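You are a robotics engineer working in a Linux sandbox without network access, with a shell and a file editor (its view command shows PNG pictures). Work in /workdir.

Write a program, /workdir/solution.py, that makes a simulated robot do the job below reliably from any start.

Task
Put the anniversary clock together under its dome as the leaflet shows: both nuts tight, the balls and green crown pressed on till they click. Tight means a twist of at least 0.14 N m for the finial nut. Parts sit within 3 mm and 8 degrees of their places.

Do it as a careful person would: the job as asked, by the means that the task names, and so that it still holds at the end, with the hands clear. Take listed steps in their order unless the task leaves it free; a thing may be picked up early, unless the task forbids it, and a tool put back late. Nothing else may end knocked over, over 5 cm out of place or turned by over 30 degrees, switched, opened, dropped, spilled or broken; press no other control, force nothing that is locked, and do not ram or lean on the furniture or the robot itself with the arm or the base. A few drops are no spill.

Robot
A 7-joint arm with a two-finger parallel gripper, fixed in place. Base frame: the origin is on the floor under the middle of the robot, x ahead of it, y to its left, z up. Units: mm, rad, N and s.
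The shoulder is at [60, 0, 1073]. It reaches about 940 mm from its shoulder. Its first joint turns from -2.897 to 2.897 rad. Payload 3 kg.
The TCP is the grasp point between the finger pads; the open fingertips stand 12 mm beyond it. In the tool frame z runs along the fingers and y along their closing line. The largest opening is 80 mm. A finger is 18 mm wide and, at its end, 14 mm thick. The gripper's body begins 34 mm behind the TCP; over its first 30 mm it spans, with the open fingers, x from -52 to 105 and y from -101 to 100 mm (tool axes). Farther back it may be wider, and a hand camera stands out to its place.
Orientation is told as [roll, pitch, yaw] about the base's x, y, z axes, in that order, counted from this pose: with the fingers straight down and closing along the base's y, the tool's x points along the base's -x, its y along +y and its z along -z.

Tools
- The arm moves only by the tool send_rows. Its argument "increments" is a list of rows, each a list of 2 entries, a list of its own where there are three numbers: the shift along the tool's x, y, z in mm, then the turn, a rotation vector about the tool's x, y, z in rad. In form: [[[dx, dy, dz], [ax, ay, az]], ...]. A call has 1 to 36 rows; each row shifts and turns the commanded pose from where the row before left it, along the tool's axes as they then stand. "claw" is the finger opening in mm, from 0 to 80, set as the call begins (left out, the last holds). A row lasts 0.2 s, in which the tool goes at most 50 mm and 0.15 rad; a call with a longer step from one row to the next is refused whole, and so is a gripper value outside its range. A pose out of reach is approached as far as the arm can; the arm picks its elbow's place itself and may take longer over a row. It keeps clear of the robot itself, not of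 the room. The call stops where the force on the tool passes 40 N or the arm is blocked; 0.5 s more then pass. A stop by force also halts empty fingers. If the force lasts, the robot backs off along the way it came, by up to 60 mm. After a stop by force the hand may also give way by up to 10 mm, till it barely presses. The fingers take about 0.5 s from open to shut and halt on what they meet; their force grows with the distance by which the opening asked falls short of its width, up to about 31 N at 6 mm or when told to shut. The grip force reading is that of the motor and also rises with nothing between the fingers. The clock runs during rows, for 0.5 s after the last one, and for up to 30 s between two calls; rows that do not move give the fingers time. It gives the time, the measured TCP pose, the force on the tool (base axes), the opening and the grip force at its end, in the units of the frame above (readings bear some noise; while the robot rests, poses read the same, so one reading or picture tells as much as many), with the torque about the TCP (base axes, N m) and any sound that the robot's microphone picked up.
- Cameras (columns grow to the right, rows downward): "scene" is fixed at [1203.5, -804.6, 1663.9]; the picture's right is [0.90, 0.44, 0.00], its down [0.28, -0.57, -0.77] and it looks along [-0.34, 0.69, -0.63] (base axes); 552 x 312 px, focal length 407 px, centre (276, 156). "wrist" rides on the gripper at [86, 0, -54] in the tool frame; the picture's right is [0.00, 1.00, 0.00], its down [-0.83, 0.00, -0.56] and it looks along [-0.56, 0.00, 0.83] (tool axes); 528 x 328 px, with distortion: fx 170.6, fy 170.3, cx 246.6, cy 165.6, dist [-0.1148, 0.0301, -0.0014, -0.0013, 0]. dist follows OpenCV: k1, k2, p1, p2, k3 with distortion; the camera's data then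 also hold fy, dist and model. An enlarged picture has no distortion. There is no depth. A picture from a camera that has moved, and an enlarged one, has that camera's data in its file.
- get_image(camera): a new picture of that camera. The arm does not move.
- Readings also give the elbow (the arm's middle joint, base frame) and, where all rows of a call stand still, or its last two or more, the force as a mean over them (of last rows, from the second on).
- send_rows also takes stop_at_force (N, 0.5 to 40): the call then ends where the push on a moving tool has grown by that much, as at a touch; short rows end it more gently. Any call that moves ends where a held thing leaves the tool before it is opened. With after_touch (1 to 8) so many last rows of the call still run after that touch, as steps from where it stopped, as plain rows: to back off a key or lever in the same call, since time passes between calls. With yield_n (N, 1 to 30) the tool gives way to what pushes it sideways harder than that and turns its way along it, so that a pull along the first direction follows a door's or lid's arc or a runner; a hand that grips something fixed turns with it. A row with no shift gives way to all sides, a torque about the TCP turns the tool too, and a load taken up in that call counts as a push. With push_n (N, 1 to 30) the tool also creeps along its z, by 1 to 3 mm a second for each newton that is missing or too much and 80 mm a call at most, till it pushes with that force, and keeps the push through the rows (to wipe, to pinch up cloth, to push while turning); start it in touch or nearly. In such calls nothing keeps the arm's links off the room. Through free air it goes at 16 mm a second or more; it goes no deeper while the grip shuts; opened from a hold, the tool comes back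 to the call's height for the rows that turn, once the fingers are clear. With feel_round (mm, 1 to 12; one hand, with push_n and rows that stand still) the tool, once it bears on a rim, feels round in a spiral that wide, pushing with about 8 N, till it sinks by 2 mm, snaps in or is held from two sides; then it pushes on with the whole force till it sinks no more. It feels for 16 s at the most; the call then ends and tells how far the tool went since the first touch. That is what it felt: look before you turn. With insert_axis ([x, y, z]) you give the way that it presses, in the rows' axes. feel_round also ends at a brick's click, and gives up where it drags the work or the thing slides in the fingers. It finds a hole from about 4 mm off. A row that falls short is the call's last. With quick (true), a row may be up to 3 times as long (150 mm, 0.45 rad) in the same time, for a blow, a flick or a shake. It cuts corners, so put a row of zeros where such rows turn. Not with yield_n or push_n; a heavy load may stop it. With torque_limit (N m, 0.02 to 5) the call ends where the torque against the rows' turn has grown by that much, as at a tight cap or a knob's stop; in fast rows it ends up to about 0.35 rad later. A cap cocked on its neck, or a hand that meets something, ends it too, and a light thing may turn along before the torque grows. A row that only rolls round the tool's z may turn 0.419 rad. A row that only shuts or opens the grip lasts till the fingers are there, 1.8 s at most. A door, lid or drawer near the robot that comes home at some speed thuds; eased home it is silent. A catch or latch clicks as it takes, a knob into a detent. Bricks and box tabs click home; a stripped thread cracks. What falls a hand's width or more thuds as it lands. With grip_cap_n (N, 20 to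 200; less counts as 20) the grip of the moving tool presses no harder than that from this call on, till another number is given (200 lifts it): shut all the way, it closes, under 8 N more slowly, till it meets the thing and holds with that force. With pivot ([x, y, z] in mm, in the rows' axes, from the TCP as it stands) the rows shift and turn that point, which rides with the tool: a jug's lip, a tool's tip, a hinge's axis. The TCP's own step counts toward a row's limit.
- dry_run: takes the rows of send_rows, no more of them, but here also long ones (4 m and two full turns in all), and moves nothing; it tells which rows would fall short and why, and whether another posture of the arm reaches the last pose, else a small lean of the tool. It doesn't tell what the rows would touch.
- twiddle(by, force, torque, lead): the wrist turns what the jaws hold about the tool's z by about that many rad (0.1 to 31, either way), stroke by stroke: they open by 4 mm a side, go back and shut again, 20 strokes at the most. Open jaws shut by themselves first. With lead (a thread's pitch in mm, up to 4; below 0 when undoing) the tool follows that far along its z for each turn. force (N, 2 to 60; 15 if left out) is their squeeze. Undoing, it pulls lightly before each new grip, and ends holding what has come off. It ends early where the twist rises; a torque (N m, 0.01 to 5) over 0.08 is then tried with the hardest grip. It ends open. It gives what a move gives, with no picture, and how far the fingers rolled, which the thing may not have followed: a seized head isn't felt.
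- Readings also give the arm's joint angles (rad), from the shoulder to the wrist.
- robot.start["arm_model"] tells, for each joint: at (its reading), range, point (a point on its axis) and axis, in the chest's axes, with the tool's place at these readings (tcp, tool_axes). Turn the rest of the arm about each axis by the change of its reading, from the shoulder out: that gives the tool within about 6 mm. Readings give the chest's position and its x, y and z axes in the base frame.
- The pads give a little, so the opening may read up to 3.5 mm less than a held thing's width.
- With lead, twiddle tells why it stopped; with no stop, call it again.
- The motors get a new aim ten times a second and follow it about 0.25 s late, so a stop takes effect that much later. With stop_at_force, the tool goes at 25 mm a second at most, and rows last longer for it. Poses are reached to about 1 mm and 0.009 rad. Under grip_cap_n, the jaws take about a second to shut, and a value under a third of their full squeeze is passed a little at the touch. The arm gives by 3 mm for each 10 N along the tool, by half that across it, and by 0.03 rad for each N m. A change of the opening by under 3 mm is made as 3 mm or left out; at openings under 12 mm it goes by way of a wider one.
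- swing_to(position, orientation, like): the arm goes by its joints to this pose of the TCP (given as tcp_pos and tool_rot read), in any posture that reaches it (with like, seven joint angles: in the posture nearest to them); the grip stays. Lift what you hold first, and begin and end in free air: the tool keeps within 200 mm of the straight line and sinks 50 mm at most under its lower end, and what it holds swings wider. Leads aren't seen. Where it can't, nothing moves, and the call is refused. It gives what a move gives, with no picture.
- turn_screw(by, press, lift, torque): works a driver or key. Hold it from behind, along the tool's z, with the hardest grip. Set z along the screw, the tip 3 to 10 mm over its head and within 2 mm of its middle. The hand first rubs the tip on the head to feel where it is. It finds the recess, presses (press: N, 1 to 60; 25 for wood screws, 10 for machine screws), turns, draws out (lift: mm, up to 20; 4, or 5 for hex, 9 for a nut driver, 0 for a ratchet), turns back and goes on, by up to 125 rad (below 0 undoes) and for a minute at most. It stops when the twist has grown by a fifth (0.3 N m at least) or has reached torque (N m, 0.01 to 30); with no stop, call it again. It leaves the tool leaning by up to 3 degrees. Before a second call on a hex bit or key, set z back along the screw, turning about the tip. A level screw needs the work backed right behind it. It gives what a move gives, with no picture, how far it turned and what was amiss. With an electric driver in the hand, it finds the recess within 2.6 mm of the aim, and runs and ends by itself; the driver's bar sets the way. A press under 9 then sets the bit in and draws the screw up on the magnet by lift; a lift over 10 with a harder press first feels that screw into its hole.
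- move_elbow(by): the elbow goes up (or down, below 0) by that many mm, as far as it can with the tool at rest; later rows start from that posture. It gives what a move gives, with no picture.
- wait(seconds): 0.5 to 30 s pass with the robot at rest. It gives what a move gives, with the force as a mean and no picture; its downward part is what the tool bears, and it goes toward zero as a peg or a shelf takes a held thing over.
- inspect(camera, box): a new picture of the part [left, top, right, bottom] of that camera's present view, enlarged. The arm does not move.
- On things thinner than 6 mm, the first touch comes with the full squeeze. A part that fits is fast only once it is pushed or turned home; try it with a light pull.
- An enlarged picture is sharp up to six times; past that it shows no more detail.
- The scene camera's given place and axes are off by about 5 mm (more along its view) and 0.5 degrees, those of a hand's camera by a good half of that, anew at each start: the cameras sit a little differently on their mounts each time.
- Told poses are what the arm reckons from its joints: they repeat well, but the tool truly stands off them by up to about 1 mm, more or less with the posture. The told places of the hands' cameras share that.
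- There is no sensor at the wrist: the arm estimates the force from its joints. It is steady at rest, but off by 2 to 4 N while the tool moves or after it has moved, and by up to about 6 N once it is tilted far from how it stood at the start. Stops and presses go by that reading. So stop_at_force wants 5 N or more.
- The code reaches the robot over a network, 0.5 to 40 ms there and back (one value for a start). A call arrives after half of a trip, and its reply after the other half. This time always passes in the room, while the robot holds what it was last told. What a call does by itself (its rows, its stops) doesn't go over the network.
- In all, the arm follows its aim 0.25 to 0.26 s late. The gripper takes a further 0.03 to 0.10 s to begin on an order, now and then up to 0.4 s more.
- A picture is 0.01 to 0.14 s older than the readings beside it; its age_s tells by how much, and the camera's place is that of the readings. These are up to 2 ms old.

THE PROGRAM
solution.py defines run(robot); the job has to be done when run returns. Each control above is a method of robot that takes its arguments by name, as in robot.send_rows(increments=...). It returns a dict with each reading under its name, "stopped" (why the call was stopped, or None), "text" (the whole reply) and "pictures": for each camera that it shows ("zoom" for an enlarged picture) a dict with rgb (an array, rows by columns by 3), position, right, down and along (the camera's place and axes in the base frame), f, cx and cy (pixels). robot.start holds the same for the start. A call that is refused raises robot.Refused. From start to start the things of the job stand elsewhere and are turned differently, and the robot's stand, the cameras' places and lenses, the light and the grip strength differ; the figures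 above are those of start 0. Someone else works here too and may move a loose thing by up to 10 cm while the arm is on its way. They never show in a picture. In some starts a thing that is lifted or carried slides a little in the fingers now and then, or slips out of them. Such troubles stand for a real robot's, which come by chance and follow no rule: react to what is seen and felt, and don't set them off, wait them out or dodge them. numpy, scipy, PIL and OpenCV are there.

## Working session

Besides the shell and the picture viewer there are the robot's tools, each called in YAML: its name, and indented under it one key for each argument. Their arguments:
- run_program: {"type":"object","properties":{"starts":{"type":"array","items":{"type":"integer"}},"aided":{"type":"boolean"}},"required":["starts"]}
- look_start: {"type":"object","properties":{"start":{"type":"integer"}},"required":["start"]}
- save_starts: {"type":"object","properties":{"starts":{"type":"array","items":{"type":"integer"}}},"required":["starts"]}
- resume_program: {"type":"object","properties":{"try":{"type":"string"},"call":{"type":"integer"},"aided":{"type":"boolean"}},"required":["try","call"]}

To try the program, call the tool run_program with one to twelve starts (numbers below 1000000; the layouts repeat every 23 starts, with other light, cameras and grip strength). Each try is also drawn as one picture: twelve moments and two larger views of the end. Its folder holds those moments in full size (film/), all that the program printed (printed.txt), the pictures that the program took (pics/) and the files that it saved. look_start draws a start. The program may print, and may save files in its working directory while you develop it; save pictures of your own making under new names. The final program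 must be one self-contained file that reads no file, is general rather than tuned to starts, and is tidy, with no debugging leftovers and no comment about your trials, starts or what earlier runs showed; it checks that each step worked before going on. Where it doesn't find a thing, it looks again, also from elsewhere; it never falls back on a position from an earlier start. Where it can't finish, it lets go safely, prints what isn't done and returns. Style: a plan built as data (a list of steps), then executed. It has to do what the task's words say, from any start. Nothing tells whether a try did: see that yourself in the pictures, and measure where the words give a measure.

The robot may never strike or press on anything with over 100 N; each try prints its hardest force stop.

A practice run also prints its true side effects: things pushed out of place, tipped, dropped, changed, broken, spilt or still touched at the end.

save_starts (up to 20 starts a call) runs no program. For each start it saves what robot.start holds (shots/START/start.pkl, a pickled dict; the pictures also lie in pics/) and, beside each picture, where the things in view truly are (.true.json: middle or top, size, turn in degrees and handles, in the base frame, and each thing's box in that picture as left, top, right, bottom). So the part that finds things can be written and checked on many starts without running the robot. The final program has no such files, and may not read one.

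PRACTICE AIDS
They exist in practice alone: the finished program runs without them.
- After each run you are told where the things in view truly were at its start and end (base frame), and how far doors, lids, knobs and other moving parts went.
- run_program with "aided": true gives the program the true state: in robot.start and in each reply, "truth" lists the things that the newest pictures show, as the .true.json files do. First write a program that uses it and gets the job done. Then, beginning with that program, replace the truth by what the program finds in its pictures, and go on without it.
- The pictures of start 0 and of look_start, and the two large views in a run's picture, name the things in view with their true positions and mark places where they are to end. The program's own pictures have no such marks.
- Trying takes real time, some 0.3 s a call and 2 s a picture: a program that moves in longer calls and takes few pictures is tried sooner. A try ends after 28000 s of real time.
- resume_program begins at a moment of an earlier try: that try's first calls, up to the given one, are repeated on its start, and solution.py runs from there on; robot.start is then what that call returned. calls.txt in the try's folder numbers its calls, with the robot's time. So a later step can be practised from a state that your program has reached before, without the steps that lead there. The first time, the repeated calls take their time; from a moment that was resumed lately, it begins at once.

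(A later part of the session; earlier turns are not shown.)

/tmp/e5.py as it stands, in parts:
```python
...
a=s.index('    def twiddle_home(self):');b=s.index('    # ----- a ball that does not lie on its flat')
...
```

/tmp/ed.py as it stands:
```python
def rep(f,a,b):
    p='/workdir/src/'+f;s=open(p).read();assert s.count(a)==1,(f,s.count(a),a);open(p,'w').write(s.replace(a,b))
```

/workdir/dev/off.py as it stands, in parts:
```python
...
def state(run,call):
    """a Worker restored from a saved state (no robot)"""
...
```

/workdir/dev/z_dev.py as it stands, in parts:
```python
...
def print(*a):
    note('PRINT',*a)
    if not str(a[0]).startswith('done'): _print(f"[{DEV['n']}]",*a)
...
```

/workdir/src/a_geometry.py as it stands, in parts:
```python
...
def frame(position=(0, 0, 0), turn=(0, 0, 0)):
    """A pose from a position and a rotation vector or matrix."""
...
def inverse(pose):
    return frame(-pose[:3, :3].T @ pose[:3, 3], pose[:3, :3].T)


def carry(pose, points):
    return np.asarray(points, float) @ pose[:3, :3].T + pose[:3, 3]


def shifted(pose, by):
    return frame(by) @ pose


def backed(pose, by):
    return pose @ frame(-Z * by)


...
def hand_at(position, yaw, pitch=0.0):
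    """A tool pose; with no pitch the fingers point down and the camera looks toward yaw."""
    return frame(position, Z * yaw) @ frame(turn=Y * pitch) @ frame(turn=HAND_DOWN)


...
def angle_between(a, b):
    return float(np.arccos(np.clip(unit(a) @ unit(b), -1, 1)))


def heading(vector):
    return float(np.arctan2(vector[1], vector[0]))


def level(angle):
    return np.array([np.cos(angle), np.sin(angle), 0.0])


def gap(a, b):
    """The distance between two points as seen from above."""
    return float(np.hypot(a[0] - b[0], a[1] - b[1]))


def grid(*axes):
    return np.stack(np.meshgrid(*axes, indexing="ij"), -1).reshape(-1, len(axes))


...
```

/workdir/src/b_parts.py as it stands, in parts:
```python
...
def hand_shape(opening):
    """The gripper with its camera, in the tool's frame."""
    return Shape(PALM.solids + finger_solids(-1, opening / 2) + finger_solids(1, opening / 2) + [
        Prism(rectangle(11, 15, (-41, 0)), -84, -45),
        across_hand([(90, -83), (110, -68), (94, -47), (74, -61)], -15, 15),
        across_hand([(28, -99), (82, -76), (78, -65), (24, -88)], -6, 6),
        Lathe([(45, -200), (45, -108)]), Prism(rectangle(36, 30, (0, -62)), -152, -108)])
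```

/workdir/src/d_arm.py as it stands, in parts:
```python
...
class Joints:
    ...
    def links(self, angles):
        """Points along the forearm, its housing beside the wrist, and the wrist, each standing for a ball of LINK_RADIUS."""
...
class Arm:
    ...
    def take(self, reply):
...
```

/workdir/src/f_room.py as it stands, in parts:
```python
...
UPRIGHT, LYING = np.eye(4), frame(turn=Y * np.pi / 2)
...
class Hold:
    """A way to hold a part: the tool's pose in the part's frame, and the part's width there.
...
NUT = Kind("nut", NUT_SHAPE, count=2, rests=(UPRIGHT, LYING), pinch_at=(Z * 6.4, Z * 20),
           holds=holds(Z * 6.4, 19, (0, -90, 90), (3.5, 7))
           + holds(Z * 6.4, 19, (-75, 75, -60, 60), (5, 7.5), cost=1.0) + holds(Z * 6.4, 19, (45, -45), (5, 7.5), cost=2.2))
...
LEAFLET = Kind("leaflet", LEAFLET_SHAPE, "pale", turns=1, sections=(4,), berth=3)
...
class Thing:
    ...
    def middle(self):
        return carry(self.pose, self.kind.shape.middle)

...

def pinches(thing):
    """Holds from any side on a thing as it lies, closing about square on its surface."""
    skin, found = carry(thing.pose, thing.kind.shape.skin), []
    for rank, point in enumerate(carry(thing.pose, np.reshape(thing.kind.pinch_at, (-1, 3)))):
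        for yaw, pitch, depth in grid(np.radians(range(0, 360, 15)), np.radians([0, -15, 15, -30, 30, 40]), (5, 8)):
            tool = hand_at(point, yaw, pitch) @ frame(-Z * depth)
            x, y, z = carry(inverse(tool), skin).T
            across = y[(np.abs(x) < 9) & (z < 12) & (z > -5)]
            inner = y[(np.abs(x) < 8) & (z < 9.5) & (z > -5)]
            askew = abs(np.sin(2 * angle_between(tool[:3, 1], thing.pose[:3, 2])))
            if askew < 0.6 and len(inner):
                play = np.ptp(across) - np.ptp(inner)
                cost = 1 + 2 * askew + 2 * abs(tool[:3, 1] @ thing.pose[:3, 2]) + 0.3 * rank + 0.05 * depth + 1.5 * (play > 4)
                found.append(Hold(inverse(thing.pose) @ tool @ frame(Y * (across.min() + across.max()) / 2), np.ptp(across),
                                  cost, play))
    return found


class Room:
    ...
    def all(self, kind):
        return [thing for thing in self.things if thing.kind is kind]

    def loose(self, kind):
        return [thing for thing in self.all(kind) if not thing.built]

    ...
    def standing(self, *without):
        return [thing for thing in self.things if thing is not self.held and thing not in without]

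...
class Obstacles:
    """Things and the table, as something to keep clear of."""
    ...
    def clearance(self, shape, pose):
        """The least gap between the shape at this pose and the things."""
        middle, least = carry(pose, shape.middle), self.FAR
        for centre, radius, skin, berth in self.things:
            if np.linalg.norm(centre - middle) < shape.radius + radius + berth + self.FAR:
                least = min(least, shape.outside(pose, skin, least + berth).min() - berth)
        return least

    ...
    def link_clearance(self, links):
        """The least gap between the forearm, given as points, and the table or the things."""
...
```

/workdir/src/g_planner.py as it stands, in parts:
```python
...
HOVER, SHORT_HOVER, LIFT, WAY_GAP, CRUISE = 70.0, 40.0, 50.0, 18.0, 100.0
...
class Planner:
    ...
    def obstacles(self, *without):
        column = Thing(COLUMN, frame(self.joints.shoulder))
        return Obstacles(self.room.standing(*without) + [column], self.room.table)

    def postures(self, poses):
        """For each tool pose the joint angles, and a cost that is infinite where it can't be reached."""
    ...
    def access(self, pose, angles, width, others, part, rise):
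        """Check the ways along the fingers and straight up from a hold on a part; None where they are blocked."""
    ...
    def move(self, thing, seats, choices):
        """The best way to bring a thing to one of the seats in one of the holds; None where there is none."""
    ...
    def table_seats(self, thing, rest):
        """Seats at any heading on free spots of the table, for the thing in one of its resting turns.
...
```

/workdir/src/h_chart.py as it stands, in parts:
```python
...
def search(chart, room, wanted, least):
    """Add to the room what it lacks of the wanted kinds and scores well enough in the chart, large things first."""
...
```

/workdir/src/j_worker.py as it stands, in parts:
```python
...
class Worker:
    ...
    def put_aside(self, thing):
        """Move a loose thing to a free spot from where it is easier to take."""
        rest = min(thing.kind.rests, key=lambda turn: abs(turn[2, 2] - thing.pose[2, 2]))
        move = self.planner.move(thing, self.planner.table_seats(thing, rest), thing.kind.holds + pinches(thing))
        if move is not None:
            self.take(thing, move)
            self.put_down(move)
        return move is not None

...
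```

```bash
cd /workdir && cat > /tmp/a1.py <<'EOF'
exec(open('/workdir/dev/off.py').read())
w=state('049_start90',557)
print([(t.kind.name,t.middle.round(),t.doubt) for t in w.room.things if not t.built], w.room.lost)
print('shoulder',w.arm.joints.shoulder)
for n in w.room.loose(NUT):
    print('nut',n.middle, np.degrees(n.tilt), np.degrees(heading(n.pose[:3,2])), gap(n.middle,w.arm.joints.shoulder))
    H=NUT.holds+pinches(n)
    P=n.pose@np.array([h.pose for h in H]);a,c=w.planner.postures(P)
    ok=np.flatnonzero(np.isfinite(c));print(len(H),len(ok))
    others=w.planner.obstacles(n)
    for i in ok[np.argsort(c[ok])][:25]:
        acc=w.planner.access(P[i],a[i],H[i].width,others,n,LIFT)
        print(i,c[i].round(2),P[i][:3,2],P[i][:3,0],a[i],'clear',round(min(others.clearance(hand_shape(30),backed(P[i],b)) for b in (0,15,35,70)),1),'link',round(others.link_clearance(w.arm.joints.links(a[i])),1),acc and acc.cost)
EOF
OMP_NUM_THREADS=1 python3 /tmp/a1.py; sed -n 760,800p runs/049_start90/trace.txt | cut -c1-200
```

```text
[('leaflet', array([787., 485., 872.]), 0.5), ('board', array([383., 325., 748.]), 0.5), ('dome', array([ 897., -141.,  859.]), 4.0), ('rest', array([681., -14., 748.]), 4.0), ('movement', array([745., 104., 781.]), 0.5), ('crown', array([351., 550., 747.]), 4.0), ('nut', array([907., 245., 749.]), 0.5), ('nut', array([832., 121., 749.]), 4.0)] []
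shoulder [  60.     0.  1073.1]
nut [906.81 244.95 748.9 ] 90.0 -148.05610928776585 881.5216112471956
720 4
659 0.62 [ 0.62  0.17 -0.77] [0.74 0.2  0.64] [ 0.28  1.41 -0.    0.87 -0.06  0.17 -3.07] clear -10.2 link 8.5 None
657 1.64 [ 0.48  0.13 -0.87] [0.84 0.22 0.5 ] [ 0.28  1.47 -0.    0.65 -0.02  0.5  -3.1 ] clear -14.1 link 21.2 None
583 1.66 [ 0.48  0.13 -0.87] [-0.84 -0.22 -0.5 ] [ 0.28  1.47 -0.    0.65 -0.02  0.5   0.04] clear -14.1 link 21.1 None
515 2.29 [ 0.62  0.17 -0.77] [0.74 0.2  0.64] [ 0.28  1.54 -0.    0.62 -0.04  0.29 -3.08] clear -18.5 link -7.8 None
nut [831.91 121.1  748.69] 90.0 -94.33314984934923 781.3566097648385
624 107
541 0.0 [ 0.  0. -1.] [-0.26 -0.97  0.  ] [ 0.15  1.21  0.    0.94  0.    0.99 -1.16] clear -10.9 link 151.0 None
540 0.0 [ 0.  0. -1.] [-0.26 -0.97  0.  ] [ 0.15  1.22  0.    0.94  0.    0.98 -1.16] clear -12.4 link 148.0 None
469 0.01 [ 0.  0. -1.] [ 0.97 -0.26  0.  ] [ 0.16  1.22  0.    0.93  0.    0.99 -2.72] clear 9.6 link 151.0 0.01334104060770869
517 0.01 [ 0.  0. -1.] [-0.97  0.26 -0.  ] [0.16 1.22 0.   0.92 0.   0.99 0.42] clear 3.3 link 151.0 0.34280841508454635
468 0.01 [ 0.  0. -1.] [ 0.97 -0.26  0.  ] [ 0.16  1.23  0.    0.92  0.    0.99 -2.72] clear 9.6 link 148.0 0.10374687884603417
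516 0.01 [ 0.  0. -1.] [-0.97  0.26 -0.  ] [0.16 1.23 0.   0.92 0.   0.99 0.42] clear 1.2 link 148.0 2.318976941889728
553 0.01 [ 0.  0. -1.] [-0. -1.  0.] [ 0.15  1.23  0.    0.92  0.    1.   -1.42] clear -19.6 link 151.0 None
577 0.01 [ 0.  0. -1.] [ 1. -0. -0.] [ 0.16  1.23  0.    0.92  0.    1.   -2.99] clear 12.0 link 151.0 0.0
529 0.01 [ 0.  0. -1.] [-1. -0.  0.] [0.16 1.23 0.   0.91 0.   1.   0.16] clear -5.2 link 151.0 None
552 0.02 [ 0.  0. -1.] [-0. -1.  0.] [ 0.15  1.23  0.    0.91  0.    1.   -1.42] clear -21.1 link 148.0 None
576 0.02 [ 0.  0. -1.] [ 1. -0. -0.] [ 0.16  1.23  0.    0.91  0.    1.   -2.99] clear 11.8 link 148.0 0.08806880117779202
528 0.02 [ 0.  0. -1.] [-1. -0.  0.] [0.16 1.23 0.   0.91 0.   1.   0.16] clear -5.9 link 148.0 None
481 0.03 [ 0.  0. -1.] [ 1. -0. -0.] [ 0.16  1.23  0.    0.9   0.    1.01 -2.99] clear 13.0 link 151.0 0.0
433 0.03 [ 0.  0. -1.] [-1. -0.  0.] [0.16 1.23 0.   0.9  0.   1.01 0.16] clear -5.3 link 151.0 None
480 0.03 [ 0.  0. -1.] [ 1. -0. -0.] [ 0.16  1.24  0.    0.9   0.    1.   -2.99] clear 12.8 link 148.0 0.08806880117779202
565 0.03 [ 0.  0. -1.] [ 0.97 -0.26  0.  ] [ 0.16  1.24  0.    0.9   0.    1.01 -2.72] clear 12.0 link 151.0 0.0
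432 0.04 [ 0.  0. -1.] [-1. -0.  0.] [0.16 1.24 0.   0.9  0.   1.   0.16] clear -6.3 link 148.0 None
613 0.04 [ 0.  0. -1.] [-0.97  0.26 -0.  ] [0.16 1.24 0.   0.9  0.   1.01 0.42] clear 3.1 link 151.0 0.4094222226526518
564 0.04 [ 0.  0. -1.] [ 0.97 -0.26  0.  ] [ 0.16  1.24  0.    0.89  0.    1.01 -2.72] clear 12.0 link 148.0 0.09040583823832549
612 0.04 [ 0.  0. -1.] [-0.97  0.26 -0.  ] [0.16 1.24 0.   0.89 0.   1.01 0.42] clear 1.3 link 148.0 2.2055647550562774
445 0.05 [ 0.  0. -1.] [-0.26 -0.97  0.  ] [ 0.17  1.24  0.    0.89  0.    1.01 -1.14] clear 0.0 link 151.0 None
457 0.05 [ 0.  0. -1.] [-0. -1.  0.] [ 0.17  1.24  0.    0.88  0.    1.01 -1.4 ] clear -14.1 link 151.0 None
77 0.06 [-0.  0. -1.] [-0.08 -1.    0.  ] [ 0.17  1.25  0.    0.88  0.    1.01 -1.33] clear -10.8 link 150.0 None
601 0.06 [ 0.  0. -1.] [ 0.  1. -0.] [0.15 1.23 0.   0.92 0.   1.   1.72] clear -19.6 link 151.0 None
444 0.06 [ 0.  0. -1.] [-0.26 -0.97  0.  ] [ 0.17  1.25  0.    0.88  0.    1.01 -1.14] clear -1.2 link 148.0 None
514 inspect {'camera': 'wrist', 'box': [47, 0, 247, 124]} ->    F w pic192
515 inspect {'camera': 'wrist', 'box': [47, 120, 247, 244]} ->    F w pic193
516 inspect {'camera': 'wrist', 'box': [247, 0, 447, 124]} ->    F w pic194
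517 inspect {'camera': 'wrist', 'box': [247, 120, 447, 244]} ->    F w pic195
518 swing_to {} -> 691.4 [695.5, 71.9, 1129.8] [-0.003, 0.298, 0.113] F[-0.3, 0.9, -0.1] w80.1 []
519 get_image {'camera': 'wrist'} ->    F w pic196
520 inspect {'camera': 'wrist', 'box': [47, 0, 247, 124]} ->    F w pic197
521 inspect {'camera': 'wrist', 'box': [47, 120, 247, 244]} ->    F w pic198
522 inspect {'camera': 'wrist', 'box': [247, 0, 447, 124]} ->    F w pic199
523 inspect {'camera': 'wrist', 'box': [247, 120, 447, 244]} ->    F w pic200
524 swing_to {} -> 692.9 [658.6, 227.5, 1130.4] [0.0, 0.298, 0.36] F[-0.2, 1.4, -1.4] w80.1 []
525 get_image {'camera': 'wrist'} ->    F w pic201
526 inspect {'camera': 'wrist', 'box': [47, 0, 247, 124]} ->    F w pic202
527 inspect {'camera': 'wrist', 'box': [47, 120, 247, 244]} ->    F w pic203
528 inspect {'camera': 'wrist', 'box': [247, 0, 447, 124]} ->    F w pic204
529 inspect {'camera': 'wrist', 'box': [247, 120, 447, 244]} ->    F w pic205
530 swing_to {} -> 696.1 [592.7, 179.7, 1072.5] [-0.047, 0.141, 0.034] F[0.0, 1.6, -0.8] w80.1 []
531 swing_to {} -> 698.0 [465.8, 119.8, 985.5] [0.0, -0.002, -0.29] F[1.4, 2.6, -1.1] w80.1 []
532 inspect {'camera': 'wrist', 'box': [144, 76, 346, 202]} ->    F w pic206
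533 swing_to {} -> 703.1 [550.3, 94.3, 985.0] [0.002, -0.003, 2.855] F[-1.8, 0.6, -1.6] w80.1 []
534 inspect {'camera': 'wrist', 'box': [144, 76, 347, 202]} ->    F w pic207
   # update base 2 True [0.74, 0.79] [507.74, 106.81, 739.49] ERR [1.7, -0.2, -1.0] tilt 0/0 yaw 28/28.0
   # move nut 0.0s None
   # move nut 0.1s None
535 swing_to {} -> 705.9 [759.6, 172.1, 955.4] [0.009, 0.15, -3.126] F[-2.0, 1.5, -0.4] w80.1 []
536 swing_to {} -> 707.8 [874.8, 236.9, 855.0] [0.002, 0.295, -2.863] F[-0.3, 0.9, -0.6] w80.1 []
537 swing_to {} -> 708.6 [874.7, 237.2, 840.3] [0.002, 0.297, -2.864] F[-0.8, 1.5, 0.0] w80.1 []
538 inspect {'camera': 'wrist', 'box': [199, 120, 287, 174]} ->    F w pic208
539 inspect {'camera': 'wrist', 'box': [0, 0, 528, 328]} ->    F w pic209
540 swing_to {} -> 710.3 [812.1, 218.8, 839.9] [0.002, 0.297, -2.864] F[1.2, 2.3, -0.9] w80.1 []
541 swing_to {} -> 711.9 [702.9, 187.3, 840.3] [0.002, 0.297, -2.864] F[0.3, 0.7, -2.1] w80.1 []
542 swing_to {} -> 716.8 [692.1, 184.1, 877.3] [0.0, -0.3, 0.281] F[0.3, 2.3, -1.0] w80.1 []
543 swing_to {} -> 718.9 [847.6, 229.2, 876.8] [0.0, -0.298, 0.283] F[-1.8, 2.4, -1.6] w80.1 []
544 inspect {'camera': 'wrist', 'box': [203, 123, 291, 178]} ->    F w pic210
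545 inspect {'camera': 'wrist', 'box': [0, 0, 528, 328]} ->    F w pic211
   # update nut 2 True [0.7, 0.81] [919.55, 252.87, 748.85] ERR [1.8, -1.1, -0.2] tilt 90/90 yaw -148/-148.0
   # update leaflet 2 True [0.85, 0.91] [726.83, 436.7, 738.68] 
   # move nut 0.0s None
   # move nut 0.1s None
   # PRINT trouble (screw nut 1 tight): there was no way to bring the nut to its place
   # STATE 545
```

```bash
cd /workdir && ls -d runs/*start21 runs/*start44 runs/*start67; for r in $(ls -d runs/04*start21 runs/04*start44 runs/04*start67 2>/dev/null); do echo $r; grep -n "move nut\|update leaflet\|PRINT trouble\|update nut 2" $r/trace.txt | cut -c1-220; done
cat > /tmp/a1.py <<'EOF'
exec(open('/workdir/dev/off.py').read())
w=state('049_start90',557)
n=w.room.loose(NUT)[0]
H=NUT.holds+pinches(n)
P=n.pose@np.array([h.pose for h in H]);a,c=w.planner.postures(P)
for i in np.flatnonzero(np.isfinite(c)):
  for t in w.room.standing(n):
    o=Obstacles([t],w.room.table)
    cl=[round(o.clearance(hand_shape(30),backed(P[i],b)),1) for b in (0,15,35,70)]
    if min(cl)<20: print(i,t.kind.name,cl)
L=w.room.all(LEAFLET)[0];print(L.corners)
EOF
OMP_NUM_THREADS=1 python3 /tmp/a1.py
```

```text
runs/029_start67
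runs/040_start21
runs/044_start44
runs/040_start21
377:   # update leaflet 2 True [0.78, 0.95] [727.59, 435.6, 738.56] 
388:   # update leaflet 1 True [0.97] [729.14, 436.68, 738.54] 
530:   # update leaflet 1 True [0.87] [729.12, 434.25, 738.91] 
541:   # update leaflet 1 True [0.86] [730.9, 433.16, 738.54] 
684:   # update leaflet 1 True [0.51] [722.01, 441.5, 738.58] 
693:   # update leaflet 1 True [0.9] [725.11, 440.77, 738.58] 
729:   # move nut 0.0s None
730:   # move nut 1.2s ('cost', 2.36, 'slide', 0, 'open', 33, 33, 'take z', [0.17, 0.19, -0.97], 'put z', [-0.52, -0.81, -0.26], 'in tool', [-6.2, 0.0, 9.2])
739:   # update nut 2 True [0.59, 0.7] [869.09, 103.25, 749.04] ERR [-0.2, 0.3, 0.0] tilt 90/90 yaw -133/-133.0
741:   # move nut 1.1s ('cost', 2.27, 'slide', 0, 'open', 33, 33, 'take z', [0.18, 0.19, -0.97], 'put z', [-0.52, -0.81, -0.26], 'in tool', [-6.2, 0.0, 9.2])
754:   # move nut 0.6s ('cost', 1.49, 'slide', 0, 'open', 19.0, 33, 'take z', [0.18, 0.19, -0.97], 'put z', [-0.29, -0.92, -0.27], 'in tool', [-5.2, 0.2, 8.3])
825:   # update nut 2 True [0.74, 0.63] [917.33, 254.6, 749.03] ERR [-0.4, -0.3, 0.0] tilt 90/90 yaw -148/-148.0
826:   # move nut 0.0s None
827:   # move nut 0.2s ('cost', 4.57, 'slide', 0.0, 'open', 33, 33, 'take z', [0.43, 0.25, -0.87], 'put z', [-0.26, -0.42, -0.87], 'in tool', [-17.3, 0.4, 18.0])
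835:   # update leaflet 1 True [0.53] [721.94, 441.52, 738.6] 
857:   # update nut 2 True [0.64, 0.75] [204.02, 483.81, 748.79] ERR [-0.4, -0.2, -0.2] tilt 90/90 yaw 60/-30.0
858:   # move nut 0.7s ('cost', 1.47, 'slide', 0, 'open', 33, 33, 'take z', [0.0, -0.0, -1.0], 'put z', [0.04, 1.0, -0.0], 'in tool', [-6.4, 0.0, 7.0])
869:   # move nut 0.2s ('cost', 1.29, 'slide', 0, 'open', 19.0, 33, 'take z', [-0.0, 0.0, -1.0], 'put z', [0.04, 1.0, -0.01], 'in tool', [-6.2, 0.2, 7.2])
runs/044_start44
315:   # PRINT trouble (press ball 3 onto the pendulum): the arm was stopped on its way (the held thing left the tool; the commanded pose is now the measured one)
355:   # update leaflet 1 True [0.87] [726.39, 441.49, 739.05] 
366:   # update leaflet 1 True [0.9] [724.16, 442.6, 738.92] 
588:   # PRINT trouble (press ball 4 onto the pendulum): the ball did not go on
734:   # update leaflet 2 True [0.98, 0.87] [724.46, 441.83, 738.89] ERR [-16.2, -7.6, -1.0] tilt 0/0 yaw -52/-52.0
745:   # update leaflet 1 True [0.86] [726.33, 439.49, 739.22] ERR [-14.2, -10.0, -0.6] tilt 0/0 yaw -52/-52.0
758:   # PRINT trouble (put foot 2 on its rod): the arm was stopped on its way (the held thing left the tool; the commanded pose is now the measured one)
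935:   # update leaflet 1 True [0.94] [725.35, 440.25, 739.25] 
944:   # update leaflet 1 True [0.97] [726.15, 439.67, 739.24] 
956:   # PRINT trouble (lay the platform on the pillars): the arm was stopped on its way (the held thing left the tool; the commanded pose is now the measured one)
1031:   # move nut 0.0s None
1032:   # move nut 1.0s ('cost', 2.37, 'slide', 0, 'open', 33, 33, 'take z', [0.17, 0.19, -0.97], 'put z', [-0.51, -0.82, -0.26], 'in tool', [-6.2, 0.0, 9.2])
1041:   # update nut 2 True [0.62, 0.73] [869.86, 102.41, 749.62] ERR [0.6, -0.5, 0.6] tilt 90/90 yaw -133/-133.0
1043:   # move nut 1.0s ('cost', 2.28, 'slide', 0, 'open', 33, 33, 'take z', [0.18, 0.19, -0.97], 'put z', [-0.51, -0.82, -0.26], 'in tool', [-6.2, 0.0, 9.2])
1056:   # move nut 0.5s ('cost', 1.32, 'slide', 0, 'open', 19.0, 33, 'take z', [0.17, 0.19, -0.97], 'put z', [-0.51, -0.81, -0.28], 'in tool', [-5.1, -0.2, 9.0])
1120:   # update nut 2 True [0.79, 0.68] [918.28, 253.6, 749.59] ERR [0.5, -0.3, 0.6] tilt 90/90 yaw -148/-148.0
1121:   # move nut 0.0s None
1122:   # move nut 0.2s ('cost', 4.73, 'slide', 0.0, 'open', 33, 33, 'take z', [0.43, 0.25, -0.87], 'put z', [-0.26, -0.42, -0.87], 'in tool', [-17.3, 0.4, 18.0])
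1130:   # update leaflet 1 True [0.87] [726.3, 438.35, 739.23] 
1152:   # update nut 2 True [0.65, 0.8] [200.26, 487.93, 749.36] ERR [0.8, -0.1, 0.4] tilt 90/90 yaw 60/150.0
1153:   # move nut 0.7s ('cost', 1.47, 'slide', 0, 'open', 33, 33, 'take z', [0.0, -0.0, -1.0], 'put z', [0.04, 1.0, -0.0], 'in tool', [-6.4, 0.0, 7.0])
1164:   # move nut 0.2s ('cost', 1.29, 'slide', 0, 'open', 19.0, 33, 'take z', [-0.0, -0.0, -1.0], 'put z', [0.04, 1.0, -0.02], 'in tool', [-6.5, -0.2, 7.6])
515 leaflet [np.float64(-18.5), np.float64(-9.6), np.float64(5.2), np.float64(15.5)]
583 leaflet [np.float64(-14.1), np.float64(-4.5), np.float64(5.2), np.float64(19.2)]
657 leaflet [np.float64(-14.1), np.float64(-4.5), np.float64(5.2), np.float64(19.2)]
659 leaflet [np.float64(-10.2), np.float64(-1.6), np.float64(11.6), np.float64(24.5)]
[[ 858.73  272.55  739.96]
 [ 977.96  366.83 1003.23]
 [ 716.22  697.85 1003.23]
 [ 596.99  603.57  739.96]
 [ 857.37  271.48  740.96]
 [ 976.6   365.76 1004.23]
 [ 714.86  696.78 1004.23]
 [ 595.63  602.5   740.96]]
```

```bash
cd /workdir && cat > /tmp/a1.py <<'EOF'
exec(open('/workdir/dev/off.py').read())
w=state('049_start90',557)
n=w.room.loose(NUT)[0];J=w.arm.joints
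print(J.low,J.high)
others=w.planner.obstacles(n)
for low3 in (0.6,0.52):
  J.low[3]=low3
  for pt in carry(n.pose,np.array(NUT.pinch_at)):
    print('point',pt,'low',low3)
    for pitch in (25,30,35,40,45,50,55,60):
        row=[]
        for yaw in (15,22.5,30,37.5,45,52.5,60):
            best='   -  '
            for s,y in ((1,yaw),(-1,yaw+180)):
              for sg in (1,-1):
                P=hand_at(pt,np.radians(y),np.radians(pitch*sg))@frame(-Z*8)
                if P[0,2]<0: continue
                a,c=w.planner.postures(P[None])
                if np.isfinite(c[0]):
                    acc=w.planner.access(P,a[0],14,others,n,LIFT)
                    cl=min(others.clearance(hand_shape(28),backed(P,b)) for b in (0,15,35,70))
                    t=f'{cl:5.0f}'+('*' if acc else ' ')
                    if best=='   -  ' or acc: best=t
            row.append(best)
        print(pitch,' '.join(row))
EOF
OMP_NUM_THREADS=1 python3 /tmp/a1.py; grep -n "def hand_at" -A8 src/a_geometry.py
```

```text
[-2.79 -1.66 -2.79  0.6  -2.79 -0.51 -3.58] [2.79 1.66 2.79 2.97 2.79 3.05 2.01]
point [914.1 249.5 748.9] low 0.6
25    -      -      -      -      -      -      -  
30    -      -      -      -      -      -      -  
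35    -      -      -      -      -      -      -  
40   -18     -      -      -      -      -      -  
45   -17     -8     -      -      -      -      -  
50   -16     -      -      -      -      -      -  
55    -      -      -      -      -      -      -  
60    -      -      -      -      -      -      -  
point [902.56 242.3  748.9 ] low 0.6
25    -      -      -      -      -      -      -  
30   -14     -7     -      -      -      -      -  
35   -14     -3     -      -      -      -      -  
40   -10     -2     -      -      -      -      -  
45    -7     -      -      -      -      -      -  
50    -7     -0     -      -      -      -      -  
55    -      -      -      -      -      -      -  
60    -      -      -      -      -      -      -  
point [914.1 249.5 748.9] low 0.52
25    -      -      -      -      -      -      -  
30    -      -      -      -      -      -      -  
35    -      -      -      -      -      -      -  
40   -18    -12     -      -      -      -      -  
45   -17     -8     -      -      -      -      -  
50   -16     -      -      -      -      -      -  
55    -      -      -      -      -      -      -  
60    -      -      -      -      -      -      -  
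point [902.56 242.3  748.9 ] low 0.52
25    -      -      -      -      -      -      -  
30   -14     -7      3*    -      -      -      -  
35   -14     -3     -      -      -      -      -  
40   -10     -2     -      -      -      -      -  
45    -7     -      -      -      -      -      -  
50    -7     -0     -      -      -      -      -  
55    -      -      -      -      -      -      -  
60    -      -      -      -      -      -      -  
49:def hand_at(position, yaw, pitch=0.0):
50-    """A tool pose; with no pitch the fingers point down and the camera looks toward yaw."""
51-    return frame(position, Z * yaw) @ frame(turn=Y * pitch) @ frame(turn=HAND_DOWN)
52-
53-
54-def turned(pose, turn, about=None):
55-    """The pose turned about a point (its own origin unless told), in base axes."""
56-    about = pose[:3, 3] if about is None else np.asarray(about, float)
57-    return frame(about, turn) @ frame(-about) @ pose
```

```bash
cd /workdir && cat > /tmp/a1.py <<'EOF'
exec(open('/workdir/dev/off.py').read())
import time
def pinches2(thing, step, depths, aside=(0,)):
    skin, found = carry(thing.pose, thing.kind.shape.skin), []
    for rank, point in enumerate(carry(thing.pose, np.reshape(thing.kind.pinch_at, (-1, 3)))):
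        for yaw, pitch, depth, side in grid(np.radians(range(0, 360, step)), np.radians(range(-50,51,step)), depths, aside):
            tool = hand_at(point, yaw, pitch) @ frame((side,0,-depth))
            x, y, z = carry(inverse(tool), skin).T
            across = y[(np.abs(x) < 9) & (z < 12) & (z > -5)]
            inner = y[(np.abs(x) < 8) & (z < 9.5) & (z > -5)]
            askew = abs(np.sin(2 * angle_between(tool[:3, 1], thing.pose[:3, 2])))
            if askew < 0.6 and len(inner):
                play = np.ptp(across) - np.ptp(inner)
                cost = 1 + 2 * askew + 2 * abs(tool[:3, 1] @ thing.pose[:3, 2]) + 0.3 * rank + 0.05 * depth + 1.5 * (play > 4)
                found.append(Hold(inverse(thing.pose) @ tool @ frame(Y * (across.min() + across.max()) / 2), np.ptp(across), cost, play))
    return found
w=state('049_start90',557)
n=w.room.loose(NUT)[0];J=w.arm.joints;p0=n.pose.copy()
for out in (0,2,4,6):
    n.pose=shifted(p0,level(0.28)*out)
    seats=w.planner.table_seats(n,LYING)
    for step,depths in((5,(8,)),(5,(8,10))):
        t=time.time();H=pinches2(n,step,depths);m=w.planner.move(n,seats,H)
        print(out,step,depths,len(H),f'{time.time()-t:.1f}s',m and (round(m.cost,2),m.take.pose[:3,2],np.degrees(heading(m.take.pose[:3,2])).round(),inverse(m.hold.pose)[:3,3],m.take.angles,m.take.hover))
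EOF
OMP_NUM_THREADS=1 python3 /tmp/a1.py
```

```text
0 5 (8,) 1344 0.6s None
0 5 (8, 10) 2688 1.4s (np.float64(4.34), array([ 0.5 ,  0.29, -0.82]), np.float64(30.0), array([-16.37,  -0.04,  21.46]), array([ 0.28,  1.41,  0.01,  0.78,  0.37,  0.37, -0.55]), 70.0)
2 5 (8,) 1344 0.5s None
2 5 (8, 10) 2688 1.4s (np.float64(4.53), array([ 0.5 ,  0.29, -0.82]), np.float64(30.0), array([-16.37,  -0.04,  21.46]), array([ 0.28,  1.43,  0.01,  0.74,  0.36,  0.39, -0.54]), 70.0)
4 5 (8,) 1344 0.5s None
4 5 (8, 10) 2688 1.3s (np.float64(4.85), array([ 0.5 ,  0.29, -0.82]), np.float64(30.0), array([-16.37,  -0.04,  21.46]), array([ 0.27,  1.45,  0.01,  0.71,  0.34,  0.41, -0.53]), 70.0)
6 5 (8,) 1344 0.5s None
6 5 (8, 10) 2688 1.1s (np.float64(5.77), array([ 0.5 ,  0.29, -0.82]), np.float64(30.0), array([-16.37,  -0.04,  21.46]), array([ 0.27,  1.48,  0.01,  0.66,  0.33,  0.43, -0.51]), 70.0)
```

```bash
cd /workdir && cat /tmp/ed.py; cat > /tmp/e.py <<'EOF'
exec(open('/tmp/ed.py').read())
rep('f_room.py','''def pinches(thing):
    """Holds from any side on a thing as it lies, closing about square on its surface."""''','''def pinches(thing, yaws=range(0, 360, 15), pitches=(0, -15, 15, -30, 30, 40), depths=(5, 8)):
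    """Holds from any side on a thing as it lies, closing about square on its surface."""''')
rep('f_room.py','grid(np.radians(range(0, 360, 15)), np.radians([0, -15, 15, -30, 30, 40]), (5, 8))','grid(np.radians(yaws), np.radians(pitches), depths)')
rep('j_worker.py','''        """Move a loose thing to a free spot from where it is easier to take."""
        rest = min(thing.kind.rests, key=lambda turn: abs(turn[2, 2] - thing.pose[2, 2]))
        move = self.planner.move(thing, self.planner.table_seats(thing, rest), thing.kind.holds + pinches(thing))
''','''        """Move a loose thing to a free spot from where it is easier to take; by the very fingertips, if need be."""
        rest = min(thing.kind.rests, key=lambda turn: abs(turn[2, 2] - thing.pose[2, 2]))
        seats = self.planner.table_seats(thing, rest)
        move = (self.planner.move(thing, seats, thing.kind.holds + pinches(thing))
                or self.planner.move(thing, seats, pinches(thing, range(0, 360, 5), range(-50, 51, 5), (7.5, 10))))
''')
EOF
python3 /tmp/e.py; grep -n "pinches" src/*.py; grep -n "^def grid" -A4 src/a_geometry.py
```

```text
def rep(f,a,b):
    p='/workdir/src/'+f;s=open(p).read();assert s.count(a)==1,(f,s.count(a),a);open(p,'w').write(s.replace(a,b))
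src/f_room.py:122:def pinches(thing, yaws=range(0, 360, 15), pitches=(0, -15, 15, -30, 30, 40), depths=(5, 8)):
src/j_worker.py:148:        move = (self.planner.move(thing, seats, thing.kind.holds + pinches(thing))
src/j_worker.py:149:                or self.planner.move(thing, seats, pinches(thing, range(0, 360, 5), range(-50, 51, 5), (7.5, 10))))
87:def grid(*axes):
88-    return np.stack(np.meshgrid(*axes, indexing="ij"), -1).reshape(-1, len(axes))
89-
90-
91-def flat_grid(reach, step, first=X, second=Y):
```

```bash
cd /workdir && cat > dev/nuts.py <<'EOF'
import glob,re,sys
for f in sorted(glob.glob('/workdir/runs/0*/trace.txt')):
    if int(f.split('/')[-2][:3])<int(sys.argv[1]): continue
    out=[];base=None;first=None;tw=0;roll=0;cur=None;mid=None;first2=None
    for l in open(f):
        m=re.search(r'yaw \S+/(\S+)',l)
        if '===== ' in l: first=None;roll=0
        if 'update base' in l and m: base=float(m[1])
        if 'insert -> True nut' in l: first=(last,base)
        if '# lower' in l and m: last=float(m[1])
        r=re.search(r'fingers rolled: ([\d.-]+)',l)
        if r: roll+=abs(float(r[1]))
        if 'height nut' in l and m:
            mid=(float(m[1]),base)
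            if roll==0: first2=mid
        r=re.search(r'wrench (\w+) nutyaw (\S+) baseyaw (\S+)',l)
        if r:
            try: cur=(float(r[2]),float(r[3]));ok=r[1]
            except ValueError: cur=None
        if 'done: screw nut' in l and first and cur:
            d=lambda a,b:((a[0]-a[1])-(b[0]-b[1])+180)%360-180
            out.append(f'{d(first,mid):.0f}->{d(first,cur):.0f} [{d(first2,cur):.0f}] ({roll:.1f})')
    print(f.split('/')[-2],out)
EOF
python3 dev/nuts.py 49; n=$(grep -n "wrench" runs/049_start82/trace.txt | head -1 | cut -d: -f1); sed -n $((n-45)),$((n+2))p runs/049_start82/trace.txt | grep -v "inspect\|get_image" | cut -c1-230
```

```text
049_start82 ['5->13 [13] (38.1)', '4->13 [13] (38.0)']
049_start83 ['7->17 [15] (38.0)', '7->18 [18] (38.0)']
049_start84 ['9->25 [28] (38.2)', '21->34 [34] (38.3)']
049_start87 ['22->41 [42] (38.0)', '9->20 [21] (38.1)']
049_start90 []
049_start91 ['17->27 [26] (38.1)', '7->14 [15] (38.1)']
646 swing_to {} -> 857.8 [704.1, -321.4, 1005.2] [0.0, -0.002, 2.19] F[-2.4, 1.5, 0.2] w32.6 []
648 swing_to {} -> 863.6 [672.2, -236.1, 1005.0] [0.0, -0.003, -1.478] F[-1.9, 1.3, 1.2] w32.6 []
   # update base 2 True [0.76, 0.74] [678.31, -281.25, 738.19] ERR [0.3, 0.8, -2.3] tilt 0/0 yaw 2/-179.0
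   # height nut 0.5 ERR [0.3, 0.1, -1.8] tilt 0/0 yaw 62/-117.0
651 send_rows {'increments': 2, 'claw': 33.0} -> 865.4 [672.2, -236.2, 1005.0] [0.0, -0.003, -1.478] F[-1.9, 1.3, 1.2] w32.6 []
652 swing_to {} -> 867.2 [630.3, -283.2, 938.6] [0.002, 0.002, -0.749] F[-1.5, 1.6, -0.7] w32.6 []
   # update base 1 True [0.72] [678.13, -281.14, 738.97] ERR [0.1, 0.9, -1.5] tilt 0/0 yaw 1/-179.0
654 send_rows {'increments': 3} -> 868.9 [629.9, -282.1, 894.3] [0.002, -0.002, -0.759] F[-2.2, 0.4, 2.4] w32.6 []
655 send_rows {'increments': 9, 'stop_at_force': 8.0} -> 871.2 [630.4, -282.7, 868.9] [0.002, -0.002, -0.759] F[-0.6, -0.6, 1.0] w32.6 []
656 send_rows {'increments': 2, 'claw': 0.0} -> 872.3 [630.5, -282.5, 869.0] [0.002, 0.0, -0.763] F[-1.2, -0.1, 1.8] w17.0 []
657 twiddle {'by': 25, 'force': 15, 'torque': 0.2, 'lead': 1.0} -> 940.6 [629.6, -282.1, 868.8] [0.014, -0.007, -2.702] F[-1.3, 1.0, -0.8] w28.2 ['fingers rolled: 20.769', 'strokes: 8']
658 twiddle {'by': 31, 'force': 15, 'torque': 0.2, 'lead': 1.0} -> 1013.5 [628.5, -281.5, 869.7] [-0.016, -0.018, -0.227] F[-1.4, -1.0, 1.9] w28.2 ['fingers rolled: 17.349', 'strokes: 8', 'stopped: the twist at the wrist rose to t
659 send_rows {'increments': 2, 'claw': 33.0} -> 1014.6 [628.5, -281.5, 869.7] [-0.016, -0.018, -0.227] F[-1.4, -1.0, 1.9] w33.3 []
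660 send_rows {'increments': 6} -> 1016.3 [628.0, -280.2, 940.3] [-0.014, -0.019, -0.227] F[-2.0, -0.5, -1.4] w33.3 []
661 swing_to {} -> 1018.9 [673.8, -235.3, 1001.0] [0.002, -0.002, -1.473] F[-2.2, 1.8, -0.6] w33.3 []
663 swing_to {} -> 1024.0 [682.4, -326.9, 1001.4] [0.002, 0.004, 1.665] F[-0.9, 2.3, 0.5] w33.3 []
   # update base 2 True [0.74, 0.77] [677.69, -281.38, 738.79] ERR [-0.3, 0.6, -1.7] tilt 0/0 yaw 2/-179.0
   # height nut 0.0 ERR [-0.3, 0.2, -1.5] tilt 0/0 yaw 62/-122.0
666 send_rows {'increments': 2, 'claw': 33.0} -> 1025.9 [682.4, -326.9, 1001.4] [0.002, 0.003, 1.663] F[-0.9, 2.3, 0.5] w33.3 []
667 swing_to {} -> 1027.2 [629.3, -282.2, 931.7] [0.0, 0.004, 2.124] F[-2.0, 1.8, 1.3] w33.3 []
   # update base 1 True [0.74] [677.73, -280.81, 738.72] ERR [-0.3, 1.2, -1.8] tilt 0/0 yaw 2/-179.0
669 send_rows {'increments': 3} -> 1028.7 [629.6, -282.2, 886.9] [0.002, 0.002, 2.122] F[-1.8, 1.6, 1.7] w33.3 []
670 send_rows {'increments': 9, 'stop_at_force': 8.0} -> 1031.0 [629.9, -282.1, 862.0] [0.002, 0.002, 2.122] F[-1.7, -0.2, 2.8] w33.3 []
671 send_rows {'increments': 2, 'claw': 0.0} -> 1032.1 [629.9, -282.2, 862.0] [0.0, 0.002, 2.126] F[-1.6, -0.4, 2.9] w17.3 []
672 send_rows {'increments': 2} -> 1033.0 [629.9, -282.2, 862.0] [0.0, 0.002, 2.03] F[-1.9, 0.2, 3.6] w17.3 []
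673 send_rows {'increments': 2} -> 1034.0 [629.8, -282.2, 862.0] [0.0, 0.002, 1.932] F[-1.1, 1.3, 1.3] w17.9 []
674 send_rows {'increments': 2} -> 1034.9 [629.8, -282.2, 862.0] [0.0, 0.002, 1.831] F[-0.9, 0.4, 0.4] w18.2 []
675 send_rows {'increments': 2} -> 1035.8 [629.8, -282.4, 862.1] [0.0, 0.002, 1.724] F[-1.4, 1.2, 2.9] w18.2 []
676 send_rows {'increments': 2} -> 1036.7 [629.7, -282.2, 862.1] [0.0, 0.002, 1.629] F[-0.5, 0.9, 1.2] w18.2 []
677 send_rows {'increments': 2} -> 1037.6 [629.6, -282.5, 862.1] [0.0, 0.002, 1.527] F[-1.8, 1.9, 0.7] w17.9 []
678 send_rows {'increments': 2} -> 1038.5 [629.7, -281.8, 862.1] [-0.002, 0.002, 1.422] F[-0.7, -0.5, 3.3] w17.6 []
679 send_rows {'increments': 2} -> 1039.4 [629.6, -282.1, 862.2] [-0.002, 0.002, 1.326] F[-0.7, 1.1, 0.3] w17.3 []
680 send_rows {'increments': 2} -> 1040.3 [629.8, -281.6, 862.2] [-0.002, 0.002, 1.23] F[-2.2, 1.3, 1.4] w17.3 []
681 send_rows {'increments': 2} -> 1041.3 [629.5, -282.1, 862.2] [-0.002, 0.002, 1.131] F[-1.9, 0.6, 2.6] w17.6 []
682 send_rows {'increments': 2} -> 1042.2 [629.6, -281.9, 862.2] [-0.002, 0.0, 1.031] F[-0.1, -0.5, 1.4] w18.2 []
683 send_rows {'increments': 2} -> 1043.1 [629.0, -282.6, 862.3] [-0.002, 0.0, 0.925] F[-0.8, 1.3, -0.2] w18.2 []
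   # wrench True nutyaw -130.0 baseyaw -179.0
685 send_rows {'increments': 2, 'claw': 33.0} -> 1044.2 [629.5, -281.7, 862.5] [-0.002, 0.0, 0.925] F[-0.6, 1.6, -0.3] w33.3 []
686 send_rows {'increments': 6} -> 1045.9 [629.3, -281.8, 932.3] [-0.002, 0.0, 0.925] F[-1.1, 1.7, 0.5] w33.3 []
```

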